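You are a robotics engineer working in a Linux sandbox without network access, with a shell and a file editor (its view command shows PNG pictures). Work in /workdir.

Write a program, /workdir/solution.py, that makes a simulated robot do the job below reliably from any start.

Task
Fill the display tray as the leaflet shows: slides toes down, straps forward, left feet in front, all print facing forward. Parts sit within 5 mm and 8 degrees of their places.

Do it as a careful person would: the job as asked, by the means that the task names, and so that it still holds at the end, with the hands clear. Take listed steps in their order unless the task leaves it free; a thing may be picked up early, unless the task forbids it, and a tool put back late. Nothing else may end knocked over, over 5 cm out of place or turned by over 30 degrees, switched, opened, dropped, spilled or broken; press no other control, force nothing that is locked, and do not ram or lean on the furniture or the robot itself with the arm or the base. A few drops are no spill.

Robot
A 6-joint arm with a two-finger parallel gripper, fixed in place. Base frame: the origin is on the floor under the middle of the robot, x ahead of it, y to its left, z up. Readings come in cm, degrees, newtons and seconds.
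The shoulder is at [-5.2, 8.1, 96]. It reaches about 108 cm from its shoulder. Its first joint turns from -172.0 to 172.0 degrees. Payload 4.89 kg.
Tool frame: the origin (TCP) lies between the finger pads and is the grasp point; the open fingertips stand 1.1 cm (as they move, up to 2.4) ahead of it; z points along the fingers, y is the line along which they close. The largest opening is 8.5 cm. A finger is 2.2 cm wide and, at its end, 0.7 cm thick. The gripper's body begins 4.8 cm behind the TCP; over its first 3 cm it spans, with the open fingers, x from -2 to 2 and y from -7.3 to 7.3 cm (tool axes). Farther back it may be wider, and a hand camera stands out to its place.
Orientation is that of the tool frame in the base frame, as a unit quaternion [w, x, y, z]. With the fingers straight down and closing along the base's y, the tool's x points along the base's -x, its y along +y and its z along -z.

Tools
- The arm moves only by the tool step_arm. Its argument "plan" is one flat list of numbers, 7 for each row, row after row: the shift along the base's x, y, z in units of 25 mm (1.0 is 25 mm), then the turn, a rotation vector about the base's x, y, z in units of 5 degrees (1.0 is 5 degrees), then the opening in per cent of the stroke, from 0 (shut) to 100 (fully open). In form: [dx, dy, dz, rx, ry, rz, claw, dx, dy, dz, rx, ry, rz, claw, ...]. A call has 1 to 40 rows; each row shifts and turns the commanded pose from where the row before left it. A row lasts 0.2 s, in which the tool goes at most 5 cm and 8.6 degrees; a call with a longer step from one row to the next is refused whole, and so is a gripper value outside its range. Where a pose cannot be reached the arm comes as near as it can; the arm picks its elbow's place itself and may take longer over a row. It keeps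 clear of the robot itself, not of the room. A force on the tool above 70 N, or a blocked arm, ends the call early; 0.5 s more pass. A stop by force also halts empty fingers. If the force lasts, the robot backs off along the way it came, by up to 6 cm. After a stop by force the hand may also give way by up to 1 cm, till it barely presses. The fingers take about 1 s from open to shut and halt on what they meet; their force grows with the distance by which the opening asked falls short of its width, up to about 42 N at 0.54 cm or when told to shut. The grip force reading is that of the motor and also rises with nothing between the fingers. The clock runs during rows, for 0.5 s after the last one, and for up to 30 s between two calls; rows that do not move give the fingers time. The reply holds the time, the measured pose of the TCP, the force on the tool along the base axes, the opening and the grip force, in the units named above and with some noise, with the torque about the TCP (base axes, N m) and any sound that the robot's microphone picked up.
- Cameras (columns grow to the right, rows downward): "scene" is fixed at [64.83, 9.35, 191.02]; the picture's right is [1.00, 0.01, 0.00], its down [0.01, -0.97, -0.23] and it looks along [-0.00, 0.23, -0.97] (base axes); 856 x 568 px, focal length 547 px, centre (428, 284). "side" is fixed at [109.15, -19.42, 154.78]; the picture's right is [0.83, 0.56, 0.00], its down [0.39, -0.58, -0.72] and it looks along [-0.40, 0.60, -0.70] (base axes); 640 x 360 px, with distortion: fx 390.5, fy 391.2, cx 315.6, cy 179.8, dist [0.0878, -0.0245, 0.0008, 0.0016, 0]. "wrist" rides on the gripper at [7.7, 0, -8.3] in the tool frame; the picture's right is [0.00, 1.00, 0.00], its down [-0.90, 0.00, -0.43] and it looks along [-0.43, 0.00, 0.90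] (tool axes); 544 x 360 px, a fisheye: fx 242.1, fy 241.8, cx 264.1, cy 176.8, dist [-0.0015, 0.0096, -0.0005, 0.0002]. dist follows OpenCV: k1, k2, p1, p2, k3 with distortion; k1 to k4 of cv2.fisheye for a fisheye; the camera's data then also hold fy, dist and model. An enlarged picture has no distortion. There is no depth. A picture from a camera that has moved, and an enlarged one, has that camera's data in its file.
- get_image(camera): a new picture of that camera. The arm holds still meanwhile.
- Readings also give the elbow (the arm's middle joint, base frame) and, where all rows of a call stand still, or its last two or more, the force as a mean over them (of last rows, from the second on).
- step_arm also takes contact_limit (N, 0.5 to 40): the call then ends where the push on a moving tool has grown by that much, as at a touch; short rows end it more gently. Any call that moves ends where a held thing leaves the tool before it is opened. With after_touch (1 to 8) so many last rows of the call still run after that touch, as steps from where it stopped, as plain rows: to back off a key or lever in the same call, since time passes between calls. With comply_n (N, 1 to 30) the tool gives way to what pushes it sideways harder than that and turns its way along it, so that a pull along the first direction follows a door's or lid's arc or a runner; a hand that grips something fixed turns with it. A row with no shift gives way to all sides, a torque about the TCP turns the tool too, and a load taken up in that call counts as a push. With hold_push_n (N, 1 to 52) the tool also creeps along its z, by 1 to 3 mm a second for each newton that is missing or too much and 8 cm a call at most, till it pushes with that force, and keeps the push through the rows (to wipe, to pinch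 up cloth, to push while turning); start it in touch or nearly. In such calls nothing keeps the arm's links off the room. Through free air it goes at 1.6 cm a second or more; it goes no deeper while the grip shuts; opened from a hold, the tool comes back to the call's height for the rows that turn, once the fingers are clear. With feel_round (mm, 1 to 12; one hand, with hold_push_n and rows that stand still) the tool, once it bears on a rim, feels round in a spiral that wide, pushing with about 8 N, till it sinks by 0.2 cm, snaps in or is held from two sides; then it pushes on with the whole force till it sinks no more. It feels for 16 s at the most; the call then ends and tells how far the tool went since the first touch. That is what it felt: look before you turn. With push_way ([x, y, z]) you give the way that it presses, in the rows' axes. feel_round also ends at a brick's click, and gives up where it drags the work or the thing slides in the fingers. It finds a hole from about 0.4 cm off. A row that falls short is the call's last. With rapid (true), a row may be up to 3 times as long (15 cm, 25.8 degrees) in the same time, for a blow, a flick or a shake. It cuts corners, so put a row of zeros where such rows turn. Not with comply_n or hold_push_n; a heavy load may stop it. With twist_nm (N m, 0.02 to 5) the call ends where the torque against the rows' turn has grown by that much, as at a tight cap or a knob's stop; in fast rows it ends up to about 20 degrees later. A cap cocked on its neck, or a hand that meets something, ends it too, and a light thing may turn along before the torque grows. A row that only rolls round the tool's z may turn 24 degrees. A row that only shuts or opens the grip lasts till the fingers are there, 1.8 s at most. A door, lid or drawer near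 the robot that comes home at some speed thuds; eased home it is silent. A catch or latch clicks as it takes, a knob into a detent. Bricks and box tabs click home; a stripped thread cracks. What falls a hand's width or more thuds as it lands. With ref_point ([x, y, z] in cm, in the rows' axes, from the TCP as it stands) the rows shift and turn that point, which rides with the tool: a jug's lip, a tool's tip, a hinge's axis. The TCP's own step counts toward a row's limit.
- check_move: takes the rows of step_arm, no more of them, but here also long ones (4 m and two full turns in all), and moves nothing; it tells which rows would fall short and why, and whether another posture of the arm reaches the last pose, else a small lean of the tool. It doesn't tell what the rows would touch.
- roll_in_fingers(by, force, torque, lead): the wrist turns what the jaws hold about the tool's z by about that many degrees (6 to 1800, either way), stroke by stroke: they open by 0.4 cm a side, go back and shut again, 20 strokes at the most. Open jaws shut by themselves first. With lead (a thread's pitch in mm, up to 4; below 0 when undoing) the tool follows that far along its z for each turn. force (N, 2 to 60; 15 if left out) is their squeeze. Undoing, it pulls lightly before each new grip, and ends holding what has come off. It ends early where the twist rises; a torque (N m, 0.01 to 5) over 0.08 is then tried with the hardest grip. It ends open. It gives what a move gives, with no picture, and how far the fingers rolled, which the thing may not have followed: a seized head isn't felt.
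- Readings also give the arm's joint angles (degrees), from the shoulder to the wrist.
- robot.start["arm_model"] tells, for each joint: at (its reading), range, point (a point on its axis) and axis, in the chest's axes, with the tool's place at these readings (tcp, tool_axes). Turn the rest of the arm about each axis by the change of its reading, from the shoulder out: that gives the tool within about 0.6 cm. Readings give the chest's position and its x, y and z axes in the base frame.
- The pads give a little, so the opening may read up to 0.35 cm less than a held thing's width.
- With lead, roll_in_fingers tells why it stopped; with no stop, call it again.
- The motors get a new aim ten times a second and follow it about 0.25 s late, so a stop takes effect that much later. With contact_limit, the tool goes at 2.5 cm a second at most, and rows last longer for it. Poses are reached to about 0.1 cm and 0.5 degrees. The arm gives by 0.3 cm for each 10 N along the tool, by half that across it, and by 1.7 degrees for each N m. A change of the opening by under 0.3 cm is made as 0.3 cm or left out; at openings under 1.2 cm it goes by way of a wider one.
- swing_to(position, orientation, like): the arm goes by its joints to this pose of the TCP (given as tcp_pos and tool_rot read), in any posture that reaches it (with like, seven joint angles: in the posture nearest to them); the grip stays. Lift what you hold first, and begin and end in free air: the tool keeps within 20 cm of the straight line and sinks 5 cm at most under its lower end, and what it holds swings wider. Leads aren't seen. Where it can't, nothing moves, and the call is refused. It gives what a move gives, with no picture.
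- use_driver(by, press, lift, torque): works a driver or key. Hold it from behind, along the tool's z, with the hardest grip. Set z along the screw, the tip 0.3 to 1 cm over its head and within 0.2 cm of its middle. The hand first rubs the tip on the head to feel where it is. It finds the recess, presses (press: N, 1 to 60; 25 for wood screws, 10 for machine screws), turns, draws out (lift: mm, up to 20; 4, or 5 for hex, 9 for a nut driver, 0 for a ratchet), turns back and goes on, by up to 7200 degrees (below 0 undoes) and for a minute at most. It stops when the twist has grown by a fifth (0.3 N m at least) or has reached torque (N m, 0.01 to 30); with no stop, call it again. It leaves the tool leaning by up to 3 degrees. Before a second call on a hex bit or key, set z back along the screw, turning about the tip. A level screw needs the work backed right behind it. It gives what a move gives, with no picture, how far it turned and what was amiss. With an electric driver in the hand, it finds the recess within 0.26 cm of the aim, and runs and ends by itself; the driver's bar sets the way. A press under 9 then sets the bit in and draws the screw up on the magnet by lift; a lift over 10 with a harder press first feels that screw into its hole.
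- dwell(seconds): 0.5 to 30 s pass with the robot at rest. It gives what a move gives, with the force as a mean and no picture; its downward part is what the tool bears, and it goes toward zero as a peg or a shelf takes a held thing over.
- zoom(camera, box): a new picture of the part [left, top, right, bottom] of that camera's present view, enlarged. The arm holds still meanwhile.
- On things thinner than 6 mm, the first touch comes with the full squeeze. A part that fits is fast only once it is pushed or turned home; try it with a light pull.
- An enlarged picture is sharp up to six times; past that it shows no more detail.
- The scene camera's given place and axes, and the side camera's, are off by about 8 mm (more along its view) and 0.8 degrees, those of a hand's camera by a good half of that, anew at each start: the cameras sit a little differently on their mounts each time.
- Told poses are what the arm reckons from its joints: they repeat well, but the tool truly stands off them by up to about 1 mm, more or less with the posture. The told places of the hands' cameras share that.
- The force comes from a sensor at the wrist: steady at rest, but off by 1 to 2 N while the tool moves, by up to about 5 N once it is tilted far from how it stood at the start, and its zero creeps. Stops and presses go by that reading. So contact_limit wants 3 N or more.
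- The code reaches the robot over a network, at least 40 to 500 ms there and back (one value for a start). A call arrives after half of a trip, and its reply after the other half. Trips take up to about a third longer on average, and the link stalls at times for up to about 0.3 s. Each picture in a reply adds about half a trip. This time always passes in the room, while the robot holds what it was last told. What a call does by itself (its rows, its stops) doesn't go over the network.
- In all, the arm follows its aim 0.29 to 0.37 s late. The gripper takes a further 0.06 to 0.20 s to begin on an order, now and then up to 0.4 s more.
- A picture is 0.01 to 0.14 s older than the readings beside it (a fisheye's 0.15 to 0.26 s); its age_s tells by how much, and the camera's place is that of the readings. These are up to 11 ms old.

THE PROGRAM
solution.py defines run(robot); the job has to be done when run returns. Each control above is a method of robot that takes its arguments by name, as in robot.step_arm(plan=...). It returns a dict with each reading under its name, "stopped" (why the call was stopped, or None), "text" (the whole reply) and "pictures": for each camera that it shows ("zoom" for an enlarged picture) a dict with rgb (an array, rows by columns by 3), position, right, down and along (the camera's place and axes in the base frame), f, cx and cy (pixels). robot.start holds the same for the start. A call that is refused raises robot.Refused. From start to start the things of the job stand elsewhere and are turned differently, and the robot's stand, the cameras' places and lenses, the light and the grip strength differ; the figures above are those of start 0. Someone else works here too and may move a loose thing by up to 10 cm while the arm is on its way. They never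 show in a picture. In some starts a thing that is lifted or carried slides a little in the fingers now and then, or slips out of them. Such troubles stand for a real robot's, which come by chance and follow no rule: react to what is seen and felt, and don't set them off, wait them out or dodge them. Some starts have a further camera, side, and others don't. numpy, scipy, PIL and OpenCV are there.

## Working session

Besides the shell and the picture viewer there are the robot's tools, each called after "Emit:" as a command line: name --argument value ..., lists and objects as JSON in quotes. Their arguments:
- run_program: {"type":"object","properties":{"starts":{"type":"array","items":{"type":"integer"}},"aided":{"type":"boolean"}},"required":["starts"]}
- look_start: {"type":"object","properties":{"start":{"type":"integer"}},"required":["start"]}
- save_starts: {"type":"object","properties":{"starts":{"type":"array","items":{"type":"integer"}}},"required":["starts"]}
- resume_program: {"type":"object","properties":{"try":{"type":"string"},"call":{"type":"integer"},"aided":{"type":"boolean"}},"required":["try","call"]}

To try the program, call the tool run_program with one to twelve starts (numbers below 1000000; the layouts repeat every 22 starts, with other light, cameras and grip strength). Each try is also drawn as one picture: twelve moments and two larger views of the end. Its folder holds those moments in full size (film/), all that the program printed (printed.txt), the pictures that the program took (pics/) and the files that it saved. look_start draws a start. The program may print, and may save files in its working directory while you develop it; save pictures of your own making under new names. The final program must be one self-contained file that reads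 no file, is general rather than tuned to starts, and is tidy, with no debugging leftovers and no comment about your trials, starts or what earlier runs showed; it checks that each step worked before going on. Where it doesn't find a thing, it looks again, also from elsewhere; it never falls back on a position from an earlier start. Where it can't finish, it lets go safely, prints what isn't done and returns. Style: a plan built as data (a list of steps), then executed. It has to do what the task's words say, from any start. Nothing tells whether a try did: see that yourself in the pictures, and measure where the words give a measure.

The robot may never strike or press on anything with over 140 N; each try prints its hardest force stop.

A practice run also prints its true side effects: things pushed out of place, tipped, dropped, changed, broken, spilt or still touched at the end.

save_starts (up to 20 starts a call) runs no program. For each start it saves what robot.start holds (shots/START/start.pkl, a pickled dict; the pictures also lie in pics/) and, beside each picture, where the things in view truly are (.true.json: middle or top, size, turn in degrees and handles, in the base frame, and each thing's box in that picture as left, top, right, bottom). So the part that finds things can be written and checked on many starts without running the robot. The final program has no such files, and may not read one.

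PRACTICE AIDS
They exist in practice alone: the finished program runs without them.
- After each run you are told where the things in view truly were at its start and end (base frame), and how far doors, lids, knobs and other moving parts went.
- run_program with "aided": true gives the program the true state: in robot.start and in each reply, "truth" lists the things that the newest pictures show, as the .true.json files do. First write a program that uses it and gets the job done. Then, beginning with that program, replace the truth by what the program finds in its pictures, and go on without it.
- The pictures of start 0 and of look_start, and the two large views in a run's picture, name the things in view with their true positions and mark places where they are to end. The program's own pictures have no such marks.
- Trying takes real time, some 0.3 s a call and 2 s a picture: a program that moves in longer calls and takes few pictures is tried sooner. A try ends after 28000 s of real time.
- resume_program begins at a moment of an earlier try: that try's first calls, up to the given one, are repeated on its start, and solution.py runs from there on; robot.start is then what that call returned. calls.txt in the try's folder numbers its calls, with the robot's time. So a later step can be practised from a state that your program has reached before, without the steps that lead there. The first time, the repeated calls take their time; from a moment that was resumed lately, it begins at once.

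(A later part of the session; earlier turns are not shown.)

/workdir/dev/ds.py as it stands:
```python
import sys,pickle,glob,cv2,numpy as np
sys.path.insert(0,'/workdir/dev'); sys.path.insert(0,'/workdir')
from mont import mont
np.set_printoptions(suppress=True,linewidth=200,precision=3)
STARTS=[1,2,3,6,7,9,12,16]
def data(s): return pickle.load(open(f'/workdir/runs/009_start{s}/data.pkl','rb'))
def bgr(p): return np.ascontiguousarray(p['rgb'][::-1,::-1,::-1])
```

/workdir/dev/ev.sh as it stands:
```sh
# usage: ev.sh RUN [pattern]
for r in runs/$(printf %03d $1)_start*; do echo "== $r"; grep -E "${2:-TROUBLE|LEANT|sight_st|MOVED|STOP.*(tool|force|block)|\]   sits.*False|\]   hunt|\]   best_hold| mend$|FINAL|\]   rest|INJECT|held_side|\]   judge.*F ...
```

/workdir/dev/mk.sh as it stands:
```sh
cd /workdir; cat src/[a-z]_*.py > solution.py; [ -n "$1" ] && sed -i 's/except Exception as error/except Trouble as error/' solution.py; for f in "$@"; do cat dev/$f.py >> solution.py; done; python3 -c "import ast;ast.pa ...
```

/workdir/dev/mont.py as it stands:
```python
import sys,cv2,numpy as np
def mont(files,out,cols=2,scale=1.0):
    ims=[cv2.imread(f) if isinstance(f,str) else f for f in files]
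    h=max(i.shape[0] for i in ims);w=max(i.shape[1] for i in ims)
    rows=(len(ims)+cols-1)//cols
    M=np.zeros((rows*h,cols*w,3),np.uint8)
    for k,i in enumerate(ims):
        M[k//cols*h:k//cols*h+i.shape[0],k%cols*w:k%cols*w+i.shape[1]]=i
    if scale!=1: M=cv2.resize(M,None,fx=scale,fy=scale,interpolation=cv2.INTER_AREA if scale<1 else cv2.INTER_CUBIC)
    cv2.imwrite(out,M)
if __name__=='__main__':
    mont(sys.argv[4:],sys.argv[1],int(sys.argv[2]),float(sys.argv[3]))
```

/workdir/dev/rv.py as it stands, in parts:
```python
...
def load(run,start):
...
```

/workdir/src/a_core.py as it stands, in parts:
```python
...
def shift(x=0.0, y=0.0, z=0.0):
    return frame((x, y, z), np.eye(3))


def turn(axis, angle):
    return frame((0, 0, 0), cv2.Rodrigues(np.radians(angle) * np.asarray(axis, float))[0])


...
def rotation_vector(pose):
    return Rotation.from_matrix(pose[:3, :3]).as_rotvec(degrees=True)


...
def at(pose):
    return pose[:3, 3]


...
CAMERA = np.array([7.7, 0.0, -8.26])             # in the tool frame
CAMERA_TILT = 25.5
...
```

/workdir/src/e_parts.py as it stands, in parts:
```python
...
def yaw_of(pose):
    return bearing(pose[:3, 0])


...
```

```bash
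cd /workdir; sh dev/ev.sh 46 | cut -c1-170 | head -120
```

```text
== runs/046_start115
[102 196s] TROUBLE ('it catches on its way in',) put<advance
[106 205s]   held_side set_down<advance 0
[113 223s]   sight_standing set_down<advance 0.06 true [array([0.03, 0.1 ])]
[176 327s] TROUBLE ('it catches on its way in',) put<advance
[180 336s]   held_side set_down<advance 0
[187 356s]   sight_standing set_down<advance -0.05 true [array([-0.08, -0.11])]
[219 410s]    MOVED display tray [ 44.2  51.3  81.1 -50.   15. ] from [ 45.9  52.4  79.6 -51.    0. ]
[219 410s] TROUBLE ('the tray has moved',) align<feed
[247 459s] TROUBLE ('the tray is not to be found',) find<recover
[275 506s] TROUBLE ('the tray is not to be found',) find<recover
[303 553s] TROUBLE ('the tray is not to be found',) find<recover
[331 600s] TROUBLE ('the tray is not to be found',) find<recover
[359 648s] TROUBLE ('the tray is not to be found',) find<recover
[383 687s]    MOVED long divider [ 31.5  53.1 107.7  -2.   39. ] from [ 45.1  52.6 111.8  -2.    9. ]
[385 692s]    MOVED long divider [45.1 51.8 97.8 36.   9. ] from [ 31.5  53.1 107.7  -2.   39. ]
[387 694s]    MOVED long divider [42.9 54.1 97.8 37.   9. ] from [45.1 51.8 97.8 36.   9. ]
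[387 694s] TROUBLE ('the tray is not to be found',) find<recover
[392 706s] FINAL -8.6-4.7/0 +39.4+11.2/0 +24.9-1.6/0 -22.8+12.3/0 -41.3+0.2/0 +16.1+9.5/0 +20.5-1.0/0 -36.8-13.6/0
[392 706s] END cpu 41 rss 272
== runs/046_start117
[75 142s]    MOVED display tray [ 60.3  59.3  79.6 -50.    0. ] from [ 64.5  63.9  79.6 -48.    0. ]
[75 142s]    MOVED long divider [ 60.   59.1  79.1 -50.    0. ] from [ 64.1  63.7  79.1 -49.    0. ]
[207 430s]    STOP row  6: the held thing left the tool; the commanded pose is now the me [-0.1, 2.0, 0.9] w 0.0
[207 430s] TROUBLE ('it is not in the fingers',) follow<go
[208 430s] TROUBLE ('it is not in the fingers',) follow<grip
[230 479s]   hunt  at [24.4 14.   2.3] tilt 8 true 0 err [0.03 0.02 0.09]
[255 545s] TROUBLE ('the hand has no room to take it',) choose_hold<take
[277 590s]   hunt  at [-28.2  15.2   2.4] tilt 9 true 0 err [ 0.05 -0.07  0.03]
[277 590s]   best_hold  cost 0.18 gap 6.0 tip [ 0.  -4.3 -0. ] way [ 0.    0.26 -0.97] world [ 0.25  0.22 -0.94] room 2.1
[282 612s]   rest set_down<advance [-27.9  10.2   0. ] z [0. 0. 1.]
[289 637s]    MOVED green right-fo [ 50.4  87.4  76.4 -77.    0. ] from [ 54.1  90.6  76.4 -22.    0. ]
[601 1325s] FINAL -0.0+0.2/90 +0.2+0.2/90 -0.0+0.2/90 +0.2+0.2/90 -0.3+0.3/90 +0.0+0.3/90 -0.1+0.3/91 +0.2+0.3/90
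[601 1325s] END cpu 88 rss 325
== runs/046_start120
[212 475s]    MOVED green right-fo [29.3 91.2 76.4 -4.   0. ] from [34.5 90.3 76.4 -5.   0. ]
[212 475s] TROUBLE ('it has moved',) 
[508 1126s] FINAL -0.1+0.2/90 +0.1+0.2/90 +0.1+0.2/90 +0.1+0.2/90 -0.1+0.2/90 +0.1+0.2/90 -0.2+0.3/90 -0.0+0.2/90
[508 1126s] END cpu 56 rss 284
== runs/046_start122
[108 196s] TROUBLE ('it catches on its way in',) put<advance
[112 203s]   held_side set_down<advance 0
[119 221s]   sight_standing set_down<advance 0.27 true [array([-0.07, -0.35])]
[158 277s] TROUBLE ('it catches on its way in',) put<advance
[162 283s]   held_side set_down<advance 0
[169 301s]   sight_standing set_down<advance -0.50 true [array([-0.77, -0.4 ])]
[205 354s] TROUBLE ('it catches on its way in',) put<advance
[209 360s]   held_side set_down<advance 0
[216 378s]   sight_standing set_down<advance -0.01 true [array([-0.35, -0.34])]
[252 429s] TROUBLE ('it catches on its way in',) put<advance
[256 436s]   held_side set_down<advance 0
[263 453s]   sight_standing set_down<advance -0.24 true [array([-0.55, -0.41])]
[397 764s]    MOVED orange right-f [ 69.1  49.2  76.4 -68.    0. ] from [ 63.9  55.9  76.4 -53.    0. ]
[397 764s] TROUBLE ('it has moved',) 
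[684 1372s] FINAL -0.0+0.3/90 +0.2+0.1/91 -0.1+0.3/90 +0.2+0.1/92 -0.2+0.2/90 +0.0+0.2/90 -0.2+0.1/90 +0.1+0.1/90
[684 1372s] END cpu 62 rss 310
== runs/046_start137
[178 377s]    STOP row  5: the held thing left the tool; the commanded pose is now the me [-0.3, 0.1, -0.1] w 0.0
[178 377s] TROUBLE ('it is not in the fingers',) follow<go
[179 378s] TROUBLE ('it is not in the fingers',) follow<grip
[201 434s]   hunt  at [-31.  -18.5   2.6] tilt 8 true 0 err [ 0.2   0.09 -0.2 ]
[555 1224s] FINAL +0.1+0.2/91 +0.0+0.3/90 +0.0+0.2/90 +0.1+0.3/90 -0.3+0.1/92 -0.1+0.2/90 -0.3+0.2/90 -0.0+0.2/90
[555 1224s] END cpu 74 rss 321
== runs/046_start138
[75 147s]    MOVED display tray [ 53.7  66.   79.6 -51.    0. ] from [ 57.3  70.9  79.6 -51.    0. ]
[75 147s]    MOVED long divider [ 53.4  65.8  79.1 -51.    0. ] from [ 57.   70.7  79.1 -51.    0. ]
[172 325s] TROUBLE ('it catches on its way in',) put<advance
[176 331s]   held_side set_down<advance 0
[183 346s]   sight_standing set_down<advance -0.23 true [array([-0.34, -0.45])]
[337 728s]    STOP row  10: the held thing left the tool; the commanded pose is now the m [1.6, 0.9, -1.6] w 0.0
[337 728s] TROUBLE ('it is not in the fingers',) follow<go
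[338 729s] TROUBLE ('it is not in the fingers',) follow<grip
[392 865s] TROUBLE ('it is not to be found',) hunt<rescue
[446 1004s] TROUBLE ('it is not to be found',) hunt<rescue
[501 1154s] TROUBLE ('it is not to be found',) hunt<rescue
[555 1315s] TROUBLE ('it is not to be found',) hunt<rescue
[609 1470s] TROUBLE ('it is not to be found',) hunt<rescue
[663 1626s] TROUBLE ('it is not to be found',) hunt<rescue
[717 1784s] TROUBLE ('it is not to be found',) hunt<rescue
[771 1944s] TROUBLE ('it is not to be found',) hunt<rescue
[773 1955s] FINAL +0.1-0.1/93 +0.1+0.2/91 +23.7-2.7/0 -0.1+0.2/90 -38.8-50.0/0 +0.1+0.2/90 +18.8-3.4/0 +0.2+0.2/91
[773 1955s] END cpu 340 rss 344
== runs/046_start139
[71 138s]    MOVED display tray [ 59.3  60.1  79.6 -48.    0. ] from [ 64.5  63.9  79.6 -48.    0. ]
[71 138s]    MOVED long divider [ 59.1  59.9  79.1 -48.    0. ] from [ 64.3  63.6  79.1 -48.    0. ]
[160 288s] TROUBLE ('it catches on its way in',) put<advance
[164 294s]   held_side set_down<advance 0
[171 310s]   sight_standing set_down<advance -0.16 true [array([-0.3 ,  0.31])]
[264 539s] TROUBLE ('the hand has no room to take it',) choose_hold<take
[286 584s]   hunt  at [-26.9  16.1   2.3] tilt 11 true 0 err [0.19 0.08 0.05]
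[286 584s]   best_hold  cost 0.18 gap 6.0 tip [ 0.  -4.3 -0. ] way [ 0.    0.26 -0.97] world [ 0.27  0.21 -0.94] room 1.8
[291 605s]   rest set_down<advance [-27.9  13.7   0. ] z [0. 0. 1.]
[298 631s]    MOVED green right-fo [ 51.6  89.8  76.4 -46.    0. ] from [ 54.1  90.6  76.4 -22.    0. ]
[304 646s]   rest set_down<advance [-27.7  10.9   0. ] z [0. 0. 1.]
[426 953s]    MOVED purple left-fo [ 81.1  36.2  76.4 -51.    0. ] from [ 73.7  31.8  76.4 -50.    0. ]
[426 953s] TROUBLE ('it has moved',) 
[511 1129s]    STOP row  6: the held thing left the tool; the commanded pose is now the me [-0.3, -0.5, -0.8] w 0.0
[511 1129s] TROUBLE ('it is not in the fingers',) follow<go
[512 1130s] TROUBLE ('it is not in the fingers',) follow<grip
[618 1335s] FINAL +0.0+0.3/90 +0.3+0.2/90 +0.1+0.3/90 +0.3+0.2/91 +0.1+0.1/90 +0.2-0.2/89 -0.1+0.2/92 +0.1+0.2/90
[618 1335s] END cpu 76 rss 322
== runs/046_start140
[181 420s]    MOVED pink right-foo [ 70.8  48.8  76.4 136.    0. ] from [ 66.9  44.5  76.4 141.    0. ]
[181 420s] TROUBLE ('it has moved',) 
[345 869s]    MOVED orange left-fo [ 42.1  59.1  81.9 123.   90. ] from [ 45.   61.   98.2 124.  132. ]
[487 1178s] FINAL -0.1+0.1/90 -0.0+0.1/90 -0.2+0.1/92 +0.0+0.2/90 -0.3+0.2/90 -0.1+0.1/90 -0.1+0.3/90 +0.0+0.2/90
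[487 1178s] END cpu 51 rss 310
== runs/046_start141
[245 589s]   rest set_down<advance [24.3  2.4  0. ] z [0. 0. 1.]
[270 658s]   sits  orange right slide False err [ 0.47 -0.03 -0.18  1.1  -0.11  5.36] true [2.77 2.55 7.9 ] (181, 88)
[274 671s] TROUBLE ('the fingers met something on their way to it',) approach<seize_seated
[282 687s]   sits  orange right slide False err [ 0.49 -0.11 -0.18  1.22 -0.18  5.56] true [2.76 2.53 7.9 ] (181, 88)
[286 700s]   seize_seated mend<advance mend
[368 912s]   rest set_down<advance [-42.3   2.9   0. ] z [0. 0. 1.]
[540 1288s]   judge review<persist green right slide False [ 0.78 -0.06  0.12  6.93  1.53  6.64] 0.59
[544 1302s]   sits  green right slide False err [ 0.37 -0.11  0.21  7.3   3.31  0.7 ] true [-4.23  2.18  8.  ] (181, 82)
[548 1315s]   seize_seated mend<advance mend
[562 1350s] FINAL -0.0+0.1/92 -0.0+0.2/90 -0.1+0.2/90 +0.2+0.0/91 +0.4+0.2/89 +0.0+0.1/90 -0.1+0.3/90 +0.2+0.2/90
[562 1350s] END cpu 55 rss 272
== runs/046_start142
```

View /workdir/runs/046_start115/film.png

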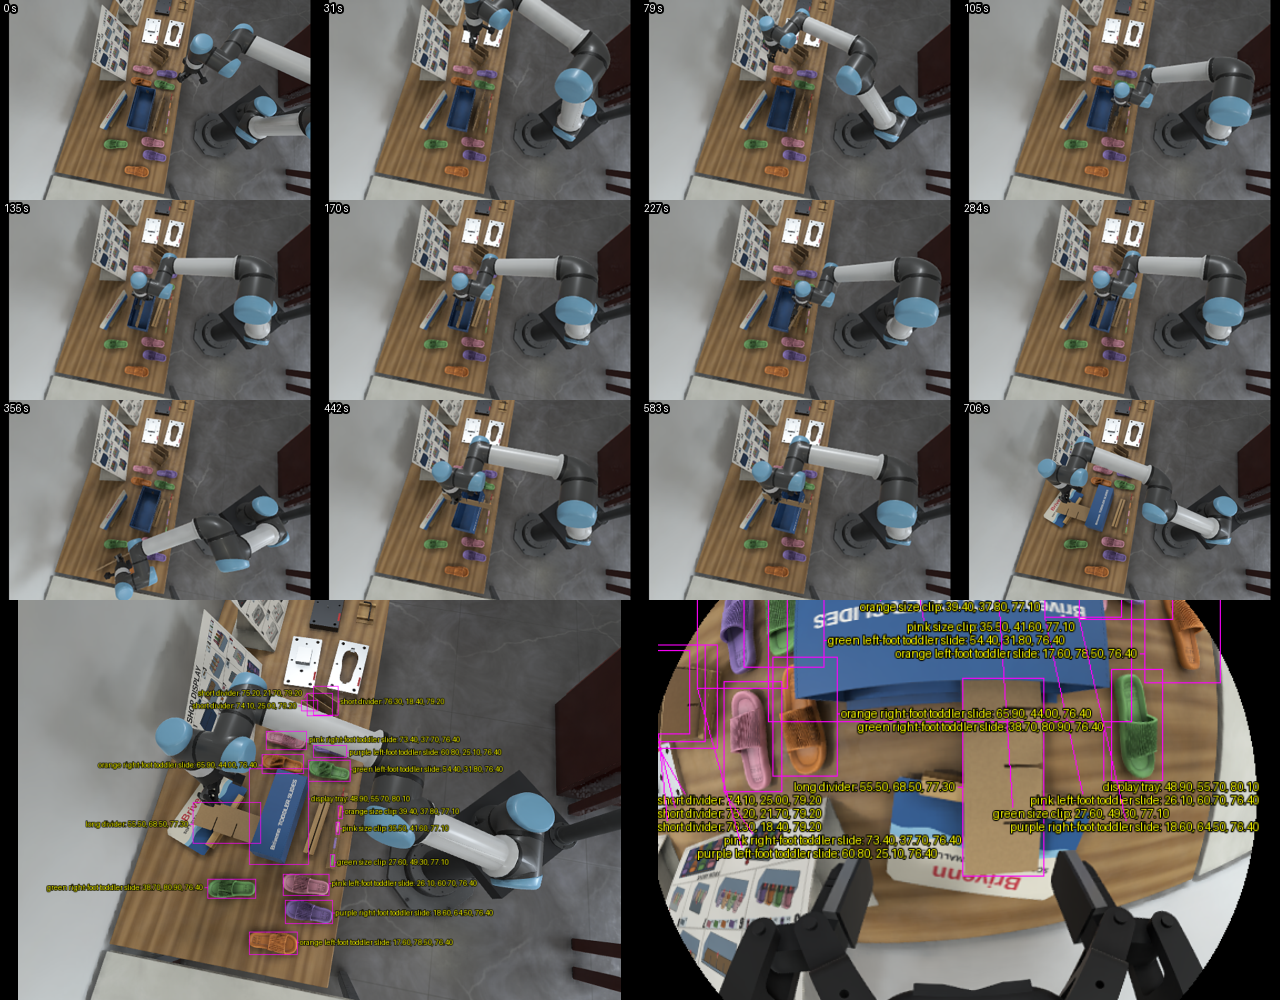

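```bash
cd /workdir && awk '/STEP long/{f=1} f' runs/046_start115/log.txt | cut -c1-170 | head -90
```

```text
[37 87s] STEP long divider
[41 93s]   scan examine<find line [(0.66, [39.8, 46.5], -53)]
[41 93s]   fit examine<find [19, 20] [0.09 0.02 0.   0.   0.   0.16] 0.92
[43 98s]   fit take<advance [21] [ 0.    0.14  0.    0.    0.   -0.02] 0.75
[44 102s]   lower take<advance left 0.01 off [ 0.   -0.06 -0.01  0.1  -0.05 -0.05] F [0.43 0.77 0.88] w 2.51
[46 105s]   grip seize<seize 0.0 -> 0.26
[49 110s]    held long divider centre err [-0.03  0.02  0.05] tilt err 0
[49 110s]   fit track<align [22] [ 0.    0.08  0.    0.    0.   -0.07] 0.75
[49 110s]   fit track<align [22] [-0.    0.1   0.    0.    0.    0.01] 0.67
[49 110s]   fit track<align [22] [-0.    0.02  0.    0.    0.    0.08] 0.68
[49 110s]   fit align<feed [22] [ 0.   -0.05 -0.   -0.   -0.    0.02] 0.46
[54 120s]   lower feed<put left 0.01 off [-0.   -0.02 -0.01 -0.1  -0.16 -0.02] F [ 0.21  0.29 -0.05] w 0.26
[55 120s]    held long divider centre err [-0.04  0.03  0.05] tilt err 0
[55 120s]   fit track<align [23] [ 0.    0.01  0.    0.    0.   -0.11] 0.83
[55 120s]   fit track<align [23] [-0.    0.02  0.    0.    0.    0.05] 0.99
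[55 120s]   fit track<align [23] [-0.    0.01  0.    0.    0.    0.16] 0.99
[55 120s]   fit align<feed [23] [-0.    0.01  0.   -0.   -0.    0.02] 0.55
[56 123s]    STOP row  touch [0.3, 0.1, 0.0] w 0.26
[56 123s]   lower feed<put left 5.33 off [ 0.01 -0.02 -5.33 -0.07  0.2   0.01] F [0.3 0.1 0. ] w 0.26
[58 125s]    truth display tray [ 47.5  54.2  79.6 -47.    0. ] from [ 47.8  54.5  79.6 -47.    0. ]
[58 125s]    held long divider centre err [ 0.02 -0.03  0.01] tilt err 0
[58 125s]   fit track<align [24] [-0.08 -0.44  0.    0.    0.   -0.91] 0.75
[58 125s]   fit track<align [24] [-0.02 -0.41  0.    0.    0.   -0.84] 0.68
[58 125s]   fit track<align [24] [-0.03  0.02  0.    0.    0.    0.01] 0.68
[58 125s]   fit align<feed [24] [-0.   -0.01  0.    0.   -0.    0.04] 0.49
[63 135s]   lower feed<put left 0.02 off [-0.02  0.01 -0.02 -0.01  0.05 -0.01] F [-0.32  0.81  0.49] w 0.26
[64 135s]    held long divider centre err [-0.04  0.05  0.03] tilt err 0
[64 135s]   fit track<align [25] [ 0.   -0.08  0.    0.    0.    0.08] 0.67
[64 135s]   fit track<align [25] [ 0.   -0.07  0.    0.    0.    0.14] 0.95
[64 135s]   fit track<align [25] [-0.    0.01  0.    0.    0.    0.06] 0.95
[64 135s]   fit align<feed [25] [-0.    0.01  0.    0.   -0.    0.1 ] 0.49
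[69 144s]    STOP row  touch [0.5, -0.1, 0.3] w 0.26
[69 144s]   lower feed<put left 5.29 off [-0.    0.09 -5.29 -0.08  0.45 -0.07] F [ 0.5 -0.1  0.3] w 0.26
[71 146s]    truth display tray [ 47.4  53.7  79.6 -48.    0. ] from [ 47.5  54.2  79.6 -47.    0. ]
[71 146s]    held long divider centre err [-0.    0.08  0.05] tilt err 0
[71 146s]   fit track<align [26] [ 0.11 -0.4   0.    0.    0.   -0.31] 0.63
[71 146s]   fit track<align [26] [-0.02 -0.37  0.    0.    0.   -0.28] 0.63
[71 146s]   fit track<align [26] [-0.05  0.02  0.    0.    0.    0.03] 0.63
[71 146s]   fit align<feed [26] [-0.   -0.01  0.    0.   -0.    0.03] 0.47
[76 155s]    STOP row  touch [-0.1, -0.3, 1.0] w 0.26
[76 155s]   lower feed<put left 3.09 off [ 0.02 -0.01 -3.09 -0.16 -0.02  0.08] F [-0.1 -0.3  1. ] w 0.26
[78 156s]    held long divider centre err [-0.03  0.05 -0.04] tilt err 0
[78 156s]   fit track<align [27] [-0.   -0.04  0.    0.    0.   -0.12] 0.75
[78 156s]   fit track<align [27] [-0.   -0.02  0.    0.    0.   -0.03] 0.64
[78 156s]   fit track<align [27] [-0.    0.03  0.    0.    0.    0.09] 0.63
[78 156s]   fit align<feed [27] [ 0.    0.01  0.    0.   -0.   -0.  ] 0.53
[82 165s]   lower feed<put left 0.03 off [ 0.05  0.03 -0.03  0.1  -0.01 -0.21] F [0.44 0.37 0.18] w 0.26
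[83 165s]    truth display tray [ 47.1  53.9  79.6 -48.    0. ] from [ 47.4  53.7  79.6 -48.    0. ]
[83 165s]    held long divider centre err [0.05 0.04 0.02] tilt err 0
[83 165s]   fit track<align [28] [-0.   -0.06  0.    0.    0.   -0.3 ] 0.65
[83 165s]   fit track<align [28] [-0.   -0.05  0.    0.    0.   -0.26] 0.98
[83 165s]   fit track<align [28] [-0.    0.01  0.    0.    0.    0.03] 0.98
[83 165s]   fit align<feed [28] [ 0.    0.02 -0.    0.   -0.   -0.05] 0.44
[88 173s]    STOP row  touch [0.6, 0.1, 1.0] w 0.26
[88 173s]   lower feed<put left 5.51 off [-0.03 -0.03 -5.51 -0.01  0.04  0.1 ] F [0.6 0.1 1. ] w 0.26
[90 176s]    held long divider centre err [ 0.04  0.05 -0.01] tilt err 0
[90 176s]   fit track<align [29] [-0.   -0.04  0.    0.    0.   -0.1 ] 0.65
[90 176s]   fit track<align [29] [ 0.   -0.01  0.    0.    0.    0.02] 0.66
[90 176s]   fit track<align [29] [-0.    0.02  0.    0.    0.    0.13] 0.65
[90 176s]   fit align<feed [29] [ 0.   -0.01 -0.   -0.   -0.   -0.02] 0.45
[95 185s]   lower feed<put left 0.06 off [ 0.02 -0.02 -0.06  0.1  -0.01  0.14] F [ 0.45 -0.47  0.29] w 0.26
[96 185s]    held long divider centre err [ 0.02  0.07 -0.01] tilt err 0
[96 185s]   fit track<align [30] [-0.   -0.02  0.    0.    0.   -0.07] 0.67
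[96 185s]   fit track<align [30] [-0.   -0.01  0.    0.    0.   -0.  ] 1.0
[96 185s]   fit track<align [30] [-0.    0.01  0.    0.    0.    0.07] 1.0
[96 185s]   fit align<feed [30] [-0.    0.03  0.    0.   -0.    0.06] 0.38
[101 194s]    STOP row  touch [-0.1, -0.8, -0.1] w 0.26
[101 194s]   lower feed<put left 5.34 off [ 0.06  0.04 -5.34  0.09  0.25  0.24] F [-0.1 -0.8 -0.1] w 0.26
[102 196s] TROUBLE ('it catches on its way in',) put<advance
[103 198s]   grip note_loss<recover 0.0 -> 0.26
[106 205s]    truth display tray [ 46.8  53.7  79.6 -49.    0. ] from [ 47.1  53.9  79.6 -48.    0. ]
[106 205s]    held long divider centre err [ 0.06  0.05 -0.04] tilt err 0
[106 205s]   fit track<find [31] [ 0.06 -0.47  0.    0.    0.   -0.59] 0.77
[106 205s]   fit track<find [31] [ 0.06  0.34  0.    0.    0.   -0.54] 0.32
[106 205s]   fit track<find [31] [-0.01  0.04  0.    0.    0.   -0.1 ] 0.6
[106 205s]   held_side set_down<advance 0
[108 215s]    STOP row  touch [0.3, 0.8, 1.1] w 0.26
[108 215s]   lower stand_down<set_down left 0.40 off [-0.02  0.04 -0.4  -0.35 -0.14  0.03] F [0.3 0.8 1.1] w 0.26
[109 217s]   grip set_down<advance 1.3 -> 1.29
[111 220s]   grip set_down<advance 2.5 -> 2.48
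[113 223s]   sight_standing set_down<advance 0.06 true [array([0.03, 0.1 ])]
[115 229s]   grip seize<seize 0.0 -> 0.26
[118 234s]    held long divider centre err [-0.05 -0.03 -0.13] tilt err 0
[118 234s]   fit track<align [33] [ 0.    0.07  0.    0.    0.   -0.17] 0.6
[118 234s]   fit track<align [33] [ 0.    0.09  0.    0.    0.   -0.08] 0.66
[118 234s]   fit track<align [33] [-0.    0.03  0.    0.    0.    0.09] 0.67
[118 234s]   fit align<feed [33] [ 0.   -0.06  0.    0.   -0.    0.07] 0.57
[123 244s]   lower feed<put left -0.07 off [ 0.   -0.01  0.07 -0.42 -0.1   0.22] F [0.71 0.79 0.29] w 0.26
[124 244s]    held long divider centre err [-0.03  0.04 -0.07] tilt err 0
[124 244s]   fit track<align [34] [-0.   -0.01  0.    0.    0.   -0.09] 0.72
```

```bash
cd /workdir && for r in runs/0{2[0-9],3[0-2],46}_start*; do [ -f $r/log.txt ] || continue; awk -v r=${r#runs/} '/STEP/{p=$4" "$5} /lower feed<put left/{ if (p ~ /long|short/) { for(i=1;i<=NF;i++) if($i=="left"){v=$(i+1)}; if (v>0.6) s=s" "substr(p,1,1)":"v } } END{ if (s!="") print r, s}' $r/log.txt; done | cut -c1-200; ls runs | wc -l; grep -n "^56\|^ *56" runs/046_start115/calls.txt | cut -c1-600
```

```text
022_start101  l:4.03 l:3.79
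022_start15  l:9.88 l:7.74 l:9.90 l:9.87 l:7.65 l:9.77 l:9.79 l:9.76 l:9.75 l:9.78 l:9.81 l:9.79 l:9.77 l:9.76 l:9.73 l:9.77 l:9.78 l:9.79 l:9.77 l:9.75 l:9.77 l:9.78 l:9.81 l:9.78 l:9.77 l:9.78 l:9.7
025_start107  l:1.63
032_start112  l:2.56
032_start115  l:5.29 l:5.31 l:2.76 l:5.25 l:2.30 l:5.62 l:5.46 l:2.68 l:5.61 l:5.14 l:5.34 l:5.29 l:2.84
032_start119  r:9.85 r:9.85 r:9.89 r:9.87 r:9.80
032_start122  m:9.86 m:9.79 m:9.86 m:9.82 m:9.78
046_start115  l:5.33 l:5.29 l:3.09 l:5.51 l:5.34 l:5.52 l:5.39 l:3.20 l:5.40 l:5.45 l:2.66 l:2.75 l:6.68
046_start122  l:6.79 l:6.61 l:9.79 l:9.76 l:7.18 l:9.88 l:9.82 l:9.87 l:9.84 l:9.79 l:9.84 l:9.78 l:9.80 l:9.75 l:9.70 l:9.84 l:9.83 l:9.84 l:9.84 l:9.82
046_start138  r:9.71 r:6.73 r:9.79 r:9.79 r:6.04
046_start139  r:9.83 r:7.62 r:9.86 r:9.84 r:9.85
046_start142  l:2.74 l:2.67 l:5.06
145
56:56 122.6 s step_arm
```

```bash
cd /workdir && cat dev/mkm.py dev/d_card.py dev/mkres.py; ls dev; ls runs/046_start115 | head -30; sed -n 50,60p runs/046_start115/calls.txt; awk '/STEP long/{f=1} f' runs/046_start115/log.txt | cut -c1-170 | sed -n '/^\[2[01][0-9]/p' | head -50
```

```text
# usage: mkm.py driver.py RUN:START:N ... [+module]  -> solution.py that restores whichever state matches the clock
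import sys,base64,subprocess,pickle
drv=sys.argv[1]; mods=[a[1:] for a in sys.argv[2:] if a[0]=='+']; SS={}
for a in sys.argv[2:]:
    if a[0]=='+': continue
    run,st,n=a.split(':'); d=f'/workdir/runs/{int(run):03d}_start{st}'
    t=[float(l.split()[1]) for l in open(d+'/calls.txt') if l.split()[0]==n][0]
    SS[t]=base64.b64encode(open(f'{d}/state_{int(n):04d}.pkl','rb').read())
subprocess.run(['sh','/workdir/dev/mk.sh','wrap',*mods],check=True)
src=open('/workdir/dev/mkres.py').read().split("write(f'''")[1].split("'''+open")[0].replace('{{','{').replace('}}','}')
src=src.replace("S=_pk.loads(_b64.b64decode({base64.b64encode(S)!r}))",f"SS={SS!r}; S=_pk.loads(_b64.b64decode(SS[min(SS,key=lambda t:abs(t-robot.start['clock']))]))")
open('/workdir/solution.py','a').write(src+open(drv).read()); print(list(SS))

TRIES=5
def drive(j):
    p=next(p for p in j.parts.values() if p.astray or p.base is j.arm)
    j.overview=j.look_round()
    print(p.name,j.persist(Job.install,[p.name]))
# usage: mkres.py RUN START N driver.py [extra dev modules]  -> solution.py that restores the job's state and calls drive(job)
import sys,base64,subprocess,pickle
run,st,n,drv=sys.argv[1:5]
S=open(f'/workdir/runs/{int(run):03d}_start{st}/state_{int(n):04d}.pkl','rb').read()
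lens=pickle.load(open('/workdir/shots/0/start.pkl','rb'))
subprocess.run(['sh','/workdir/dev/mk.sh','wrap',*sys.argv[5:]],check=True)
open('/workdir/solution.py','a').write(f'''

import base64 as _b64
def _restore(robot):
    S=_pk.loads(_b64.b64decode({base64.b64encode(S)!r}))
    st=dict(robot.start); st['pictures']={{**robot.get_image(camera='wrist')['pictures'],**robot.get_image(camera='scene')['pictures']}}; robot.start=st
    j=Job(robot)
    for t,(b,l),f in zip(j.things,S['things'],S['flags']):
        t.base=None if b is None else j.arm if b==-1 else j.things[b]; t.local=l; t.__dict__.update(f)
        if b==-1: t.hold=getattr(t,'usual',HEEL_HOLDS[0])
    j.wrist.error,j.wrist.gain=S['cam']; j.arm.gap=S['gap']
    return j
def _finish(job,first):
    for _, action, arguments in PLAN[first:]:
        if trouble := job.persist(action, arguments):
            job.give_up(); print('Stopped',trouble); return
    print('filled')
def _tr(j,key):
    j.snap(at(j.tray.pose)+10*Z,30)
    T=[t for t in _ST['tr'] if 'tray' in t['name']][0]; P=shift(*T['centre'][:2],TABLE)@turn(Z,T['yaw'])
    return [(t['name'][:12],apply(inv(P),t['centre']).round(2).tolist(),t['tilt']) for t in _ST['tr'] if key in t['name']]
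def _run(robot): drive(_restore(robot))
'''+open(drv).read())
arm2.py
base.py
bh.py
camp.sh
campA.py
clut.py
col.py
col2.py
col3.py
collect.py
collect2.py
cv.sh
d1.py
d2.py
d3.py
d_card.py
d_pry.py
drop.py
drops.py
ds.py
e1.py
ev.sh
fit0.py
he5.npy
he_1.npy
he_12.npy
he_16.npy
he_2.npy
he_3.npy
he_5.npy
he_6.npy
he_7.npy
he_9.npy
holds.py
hull.npy
hunt1.py
hunt2.py
hv.py
jam1.py
jb.py
lay.pkl
lib.py
mk.sh
mkm.py
mkres.py
mont.py
rv.py
smoke.py
st.py
strap1.py
sub.py
t1.py
t10.py
t11.py
t12.py
t13.py
t2.py
t20.py
t21.py
t22.py
t23.py
t24.py
t25.py
t26.py
t3.py
t30.py
t31.py
t32.py
t33.py
t34.py
t4.py
t5.py
t6.py
t7.py
t8.py
t9.py
tx.pkl
wrap.py
zm.py
calls.txt
dev.pkl
film
film.png
log.txt
pics
printed.txt
solution.py
state_0037.pkl
state_0047.pkl
state_0106.pkl
state_0116.pkl
state_0180.pkl
state_0190.pkl
50 112.3 s step_arm
51 113.9 s step_arm
52 115.4 s step_arm
53 116.9 s step_arm
54 120.2 s step_arm
55 120.5 s zoom
56 122.6 s step_arm
57 125.3 s step_arm
58 125.6 s zoom
59 127.3 s step_arm
60 128.8 s step_arm
[204 388s]    STOP row  touch [0.8, 0.2, 0.4] w 0.26
[204 388s]   lower feed<put left 2.75 off [-0.    0.   -2.75  0.05 -0.06 -0.12] F [0.8 0.2 0.4] w 0.26
[206 390s]    truth display tray [ 45.9  52.4  79.6 -51.    0. ] from [ 46.   52.7  79.6 -51.    0. ]
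[206 390s]    held long divider centre err [ 0.15 -0.   -0.42] tilt err 3
[206 390s]   fit track<align [46] [-0.01  0.02  0.    0.    0.   -0.07] 0.79
[206 390s]   fit track<align [46] [-0.02  0.03  0.    0.    0.   -0.01] 0.76
[206 390s]   fit track<align [46] [-0.02  0.02  0.    0.    0.    0.06] 0.76
[206 390s]   fit align<feed [46] [-0.    0.01  0.    0.   -0.    0.06] 0.46
[211 400s]   lower feed<put left 0.14 off [ 0.02  0.04 -0.14 -0.51  0.09 -0.19] F [-0.62  0.1   2.75] w 0.26
[212 400s]    held long divider centre err [ 0.13 -0.05 -0.4 ] tilt err 2
[212 400s]   fit track<align [47] [-0.   -0.04  0.    0.    0.   -0.16] 0.62
[212 400s]   fit track<align [47] [-0.   -0.03  0.    0.    0.   -0.05] 0.99
[212 400s]   fit track<align [47] [-0.    0.01  0.    0.    0.    0.1 ] 0.98
[212 400s]   fit align<feed [47] [ 0.   -0.01  0.   -0.   -0.    0.06] 0.44
[217 407s]    STOP row  touch [-0.7, 0.1, -0.9] w 0.26
[217 407s]   lower feed<put left 6.68 off [-0.02  0.   -6.68  0.   -0.94  0.05] F [-0.7  0.1 -0.9] w 0.26
[219 410s]    MOVED display tray [ 44.2  51.3  81.1 -50.   15. ] from [ 45.9  52.4  79.6 -51.    0. ]
[219 410s]    held long divider centre err [ 0.1   0.   -0.33] tilt err 2
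[219 410s]   fit track<align [48] [-0.   -0.19  0.    0.    0.    0.13] 0.02
[219 410s]   fit track<align [48] [-0.    0.09  0.    0.    0.    0.51] 0.22
[219 410s]   fit track<align [48] [ 0.   -0.09  0.    0.    0.    0.79] 0.17
[219 410s] TROUBLE ('the tray has moved',) align<feed
```

```bash
cd /workdir && cat dev/rv.py; python3 dev/rv.py 46 115 2 0.7 0 22 23 24 25
```

```text
# usage: rv.py RUN START cols scale crop k k k ...   (views, with the overlays of the last fit using them)
exec(open('/workdir/dev/lib.py').read())
import pickle
from mont import mont
def load(run,start):
    d=f'/workdir/runs/{int(run):03d}_start{start}'
    D=pickle.load(open(d+'/dev.pkl','rb')); fs=sorted(glob.glob(d+'/pics/*_zoom.png'),key=lambda f:int(f.split('/')[-1].split('_')[0]))
    fs=fs[len(fs)-len(D['views']):]
    cam=Camera(*D['cam'][:2]); sc=Camera(*D['cam'][2:])
    def view(k):
        m=D['views'][k]; pic=dict(m['pic'],rgb=cv2.imread(fs[k])[...,::-1])
        v=View(pic,sc) if m['tool'] is None else View(pic,cam,m['tool'],m['gap']); v.m=m; return v
    return D,view
if __name__=='__main__':
    run,start,cols,sc,crop=sys.argv[1:6]; D,view=load(run,start); ims=[]
    for a in sys.argv[6:]:
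        plain=a.endswith('p'); k=int(a.rstrip('p')); v=view(k); items=[]; last={}
        for f in D['fits']:
            if k in f['views']: last[f['who']]=f
        for f in ([] if plain else last.values()):
            items.append((lambda eye,f=f:f['marks'][f['views'].index(k)],v.tool@f['pose'] if f['held'] else f['pose']))
        im=show(v,items,float(sc),int(crop) if items else None); cv2.putText(im,f"{k} n{v.m['n']}",(5,20),0,0.6,(0,255,255),2); ims.append(im)
    mont(ims,'/workdir/v/a.png',int(cols))
```

View /workdir/v/a.png

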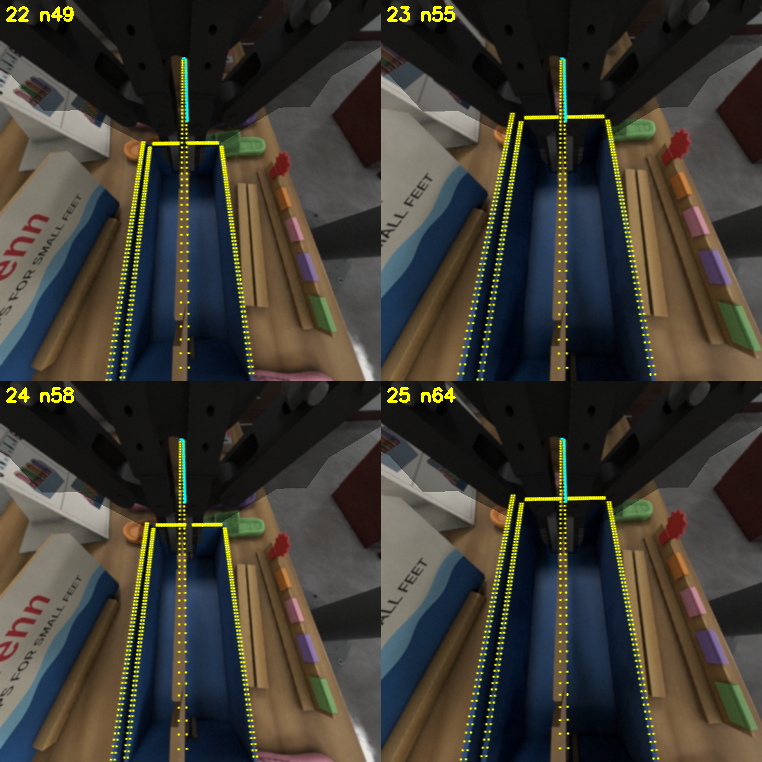

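```bash
cd /workdir && python3 dev/rv.py 46 115 2 1.4 0 23p 23 && cp v/a.png v/b.png && awk '/STEP long/{f=1} f' runs/046_start137/log.txt | cut -c1-170 | head -22; for r in runs/046_start*; do echo $r $(awk '/STEP long/{f=1} /STEP .* short/{f=0} f' $r/log.txt | grep "fit align<feed" | awk '{print $NF}' | head -6); done
```

```text
[37 79s] STEP long divider
[41 83s]   scan examine<find line [(0.64, [39.9, 46.5], -51)]
[41 83s]   fit examine<find [19, 20] [-0.05  0.03  0.    0.    0.   -0.16] 0.96
[43 88s]   fit take<advance [21] [-0.   -0.03  0.    0.    0.    0.06] 0.86
[44 91s]   lower take<advance left -0.00 off [ 0.02 -0.1   0.   -0.36  0.3  -0.17] F [-0.34  0.14  0.06] w 2.52
[46 94s]   grip seize<seize 0.0 -> 0.29
[49 99s]    held long divider centre err [ 0.06 -0.03 -0.02] tilt err 0
[49 99s]   fit track<align [22] [ 0.   -0.02  0.    0.    0.    0.03] 1.0
[49 99s]   fit track<align [22] [ 0.   -0.01  0.    0.    0.    0.06] 0.8
[49 99s]   fit track<align [22] [-0.    0.01  0.    0.    0.    0.02] 0.8
[49 99s]   fit align<feed [22] [-0.   -0.03  0.    0.    0.   -0.04] 0.72
[54 107s]   lower feed<put left -0.05 off [-0.08  0.    0.05 -0.12 -0.21 -0.02] F [-0.2   0.11 -0.05] w 0.29
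[55 107s]    held long divider centre err [ 0.03 -0.02  0.01] tilt err 0
[55 107s]   fit track<align [23] [ 0.    0.01  0.    0.    0.   -0.07] 0.98
[55 107s]   fit track<align [23] [ 0.    0.02  0.    0.    0.   -0.02] 0.99
[55 107s]   fit track<align [23] [-0.    0.01  0.    0.    0.    0.04] 1.0
[55 107s]   fit align<feed [23] [ 0.    0.    0.   -0.    0.   -0.04] 0.83
[60 116s]   lower feed<put left 0.11 off [-0.02 -0.07 -0.11 -0.24  0.09 -0.  ] F [0.45 0.03 2.72] w 0.29
[61 118s]   grip let_go<put 1.8 -> 1.8
[66 128s]   fit track<views [24, 25] [ 0.07  0.    0.    0.    0.   -0.03] 0.71
[66 128s]   fit track<views [24, 25] [ 0.06 -0.02  0.    0.    0.    0.01] 0.72
[66 128s]   fit track<views [24, 25] [-0.01 -0.02  0.    0.    0.    0.04] 0.72
runs/046_start115 0.46 0.55 0.49 0.49 0.47 0.53
runs/046_start117 0.67 0.69
runs/046_start120 0.68 0.82
runs/046_start122 1.0 1.0
runs/046_start137 0.72 0.83
runs/046_start138 0.92 0.91
runs/046_start139 0.98 1.0
runs/046_start140 0.5 0.53
runs/046_start141 0.95 0.91
runs/046_start142 0.94 0.98 0.96 0.94 0.94 0.91
```

View /workdir/v/b.png

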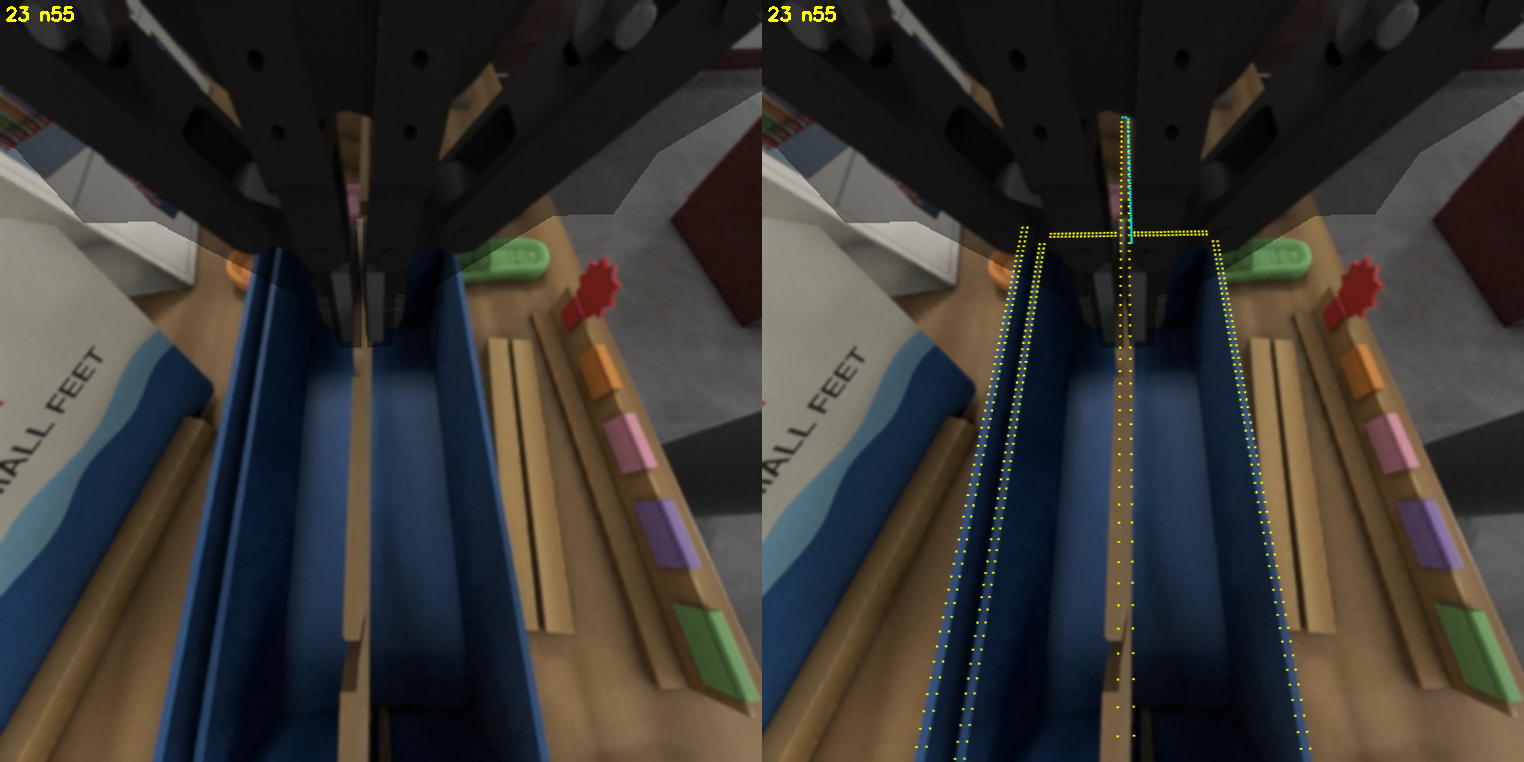

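```bash
cd /workdir && cat > /tmp/c.py <<'EOF'
exec(open('/workdir/dev/rv.py').read().split("if __name__")[0])
for st in (115,117,120,122,137,138,139,140,141,142):
    D,view=load(46,st); v=view(23)
    P=inv(v.tool)@v.pose; Q=inv(v.tool)@v.told
    print(st,D['cam'][0].round(2),'cam in tool',at(P).round(2),'told',at(Q).round(2), 'told rot', rotation_vector(inv(shift(*CAMERA) @ turn(Y, -CAMERA_TILT) @ turn(Z, 90))@Q).round(2))
D,view=load(46,115)
for k in (22,23,24): print([ (t['name'],t['centre'],t['yaw'],t['tilt']) for t in D['views'][k]['truth'] if 'long' in t['name'] or 'tray' in t['name']], at(D['views'][k]['tray']),yaw_of(D['views'][k]['tray']))
print(D['views'][23]['truth'][0])
EOF
python3 /tmp/c.py; cat dev/lib.py | head -40
```

```text
115 [-0.37 -0.35  0.14 -0.03 -0.46  1.02] cam in tool [ 7.95 -0.37 -7.98] told [ 7.7  -0.   -8.26] told rot [-0.11 -0.06  0.03]
117 [-0.12  0.18  0.54  0.05  0.07  0.5 ] cam in tool [ 7.31 -0.12 -7.84] told [ 7.7   0.   -8.26] told rot [0.1  0.06 0.05]
120 [-0.17 -0.17 -0.66 -0.2   0.02 -0.02] cam in tool [ 8.14 -0.17 -8.78] told [ 7.7   0.   -8.26] told rot [-0.    0.02  0.08]
122 [-0.05  0.04 -0.02 -0.28  0.08 -0.01] cam in tool [ 7.67 -0.05 -8.3 ] told [ 7.7  -0.   -8.26] told rot [0.09 0.05 0.05]
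137 [-0.69 -0.08  0.15  0.37 -0.09 -0.2 ] cam in tool [ 7.71 -0.69 -8.1 ] told [ 7.7  -0.   -8.26] told rot [-0.02 -0.05 -0.04]
138 [ 0.04  0.05 -0.9   0.   -0.11 -0.54] cam in tool [ 8.05  0.03 -9.1 ] told [ 7.7  -0.   -8.26] told rot [ 0.08  0.22 -0.01]
139 [ 0.15 -0.34 -1.01  0.1   0.11  0.  ] cam in tool [ 8.44  0.15 -9.02] told [ 7.7   0.   -8.26] told rot [-0.09 -0.01 -0.08]
140 [-0.44 -0.43  1.41 -0.2   0.32 -0.17] cam in tool [ 7.48 -0.44 -6.8 ] told [ 7.7   0.   -8.26] told rot [ 0.01 -0.05 -0.  ]
141 [ 0.05  0.28 -0.33  0.    0.18 -0.01] cam in tool [ 7.59  0.06 -8.68] told [ 7.7  -0.   -8.26] told rot [-0.03 -0.11 -0.03]
142 [-0.24 -0.02  0.45 -0.22  0.74 -0.31] cam in tool [ 7.52 -0.24 -7.84] told [ 7.7   0.   -8.26] told rot [0.04 0.05 0.  ]
[('display tray', [47.8, 54.5, 79.6], -47.0, 0), ('long divider', [47.5, 54.2, 90.6], -48.0, 0)] [47.784 54.442 74.   ] -47.805539577976205
[('display tray', [47.8, 54.5, 79.6], -47.0, 0), ('long divider', [47.6, 54.3, 85.8], -48.0, 0)] [47.857 54.508 74.   ] -47.796633492227876
[('display tray', [47.5, 54.2, 79.6], -47.0, 0), ('long divider', [47.6, 54.3, 90.6], -48.0, 0)] [47.873 54.523 74.   ] -47.75107560188413
{'name': 'display tray', 'centre': [47.8, 54.5, 79.6], 'size': [27.5, 12.2, 11.3], 'yaw': -47.0, 'tilt': 0, 'foot_top_z': [74.0, 85.3]}
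import sys,glob
sys.path.insert(0,'/workdir/dev')
exec(''.join(open(f).read() for f in sorted(glob.glob('/workdir/src/[a-z]_*.py'))))
from ds import *
import json,time
def truth(s): return json.load(open(f'/workdir/shots/{s}/pics/000_scene.true.json'))['things']
def tpose(t,z=None): c=t['centre']; return shift(c[0],c[1],74 if z is None else c[2]+z)@turn(Z,t['yaw'])
def th(T,n): return [t for t in T if n in t['name']]
def diff(a,b): d=inv(b)@a; return np.r_[at(d),rotation_vector(d)].round(2)
def views(s,err=None):
    D=data(s); cam=Camera(); sc=Camera(); V={}
    for d in D: V.setdefault(d['tag'],[]).append(View(d['pic'],sc) if d['tag']=='scene' else View(d['pic'],cam,d['tool'],8.5))
    cam.balance(V['tray']); sc.balance(V['scene'])
    try: cam.error=np.load(f'/workdir/dev/he_{s}.npy') if err is None else err
    except FileNotFoundError: pass
    return V
def show(view,items,sc=1,crop=None,flip=True,gain=1):
    im=cv2.resize(np.clip(view.rgb[...,::-1]*gain*(.6+.4*view.free[...,None]),0,255).astype(np.uint8),None,fx=sc,fy=sc,interpolation=cv2.INTER_CUBIC); allp=[]
    for cues,pose in items:
        loc=inv(view.pose)@pose
        for k,(n,m) in enumerate(cues(at(inv(loc)))):
            for u,v in (view.pixels(apply(loc,m[:,:3]))+.5)*sc-.5:
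                if abs(u)<5000 and abs(v)<5000: cv2.circle(im,(int(u*16),int(v*16)),9,[(0,255,255),(255,255,0),(0,0,255)][k%3],-1,cv2.LINE_AA,4); allp.append((u,v))
    if crop:
        c=np.clip(np.median(allp,0),crop//2,np.array(im.shape[1::-1])-crop//2).astype(int); im=im[c[1]-crop//2:c[1]+crop//2,c[0]-crop//2:c[0]+crop//2]
    return np.ascontiguousarray(im[::-1,::-1]) if flip and view.tool is not None else im
```

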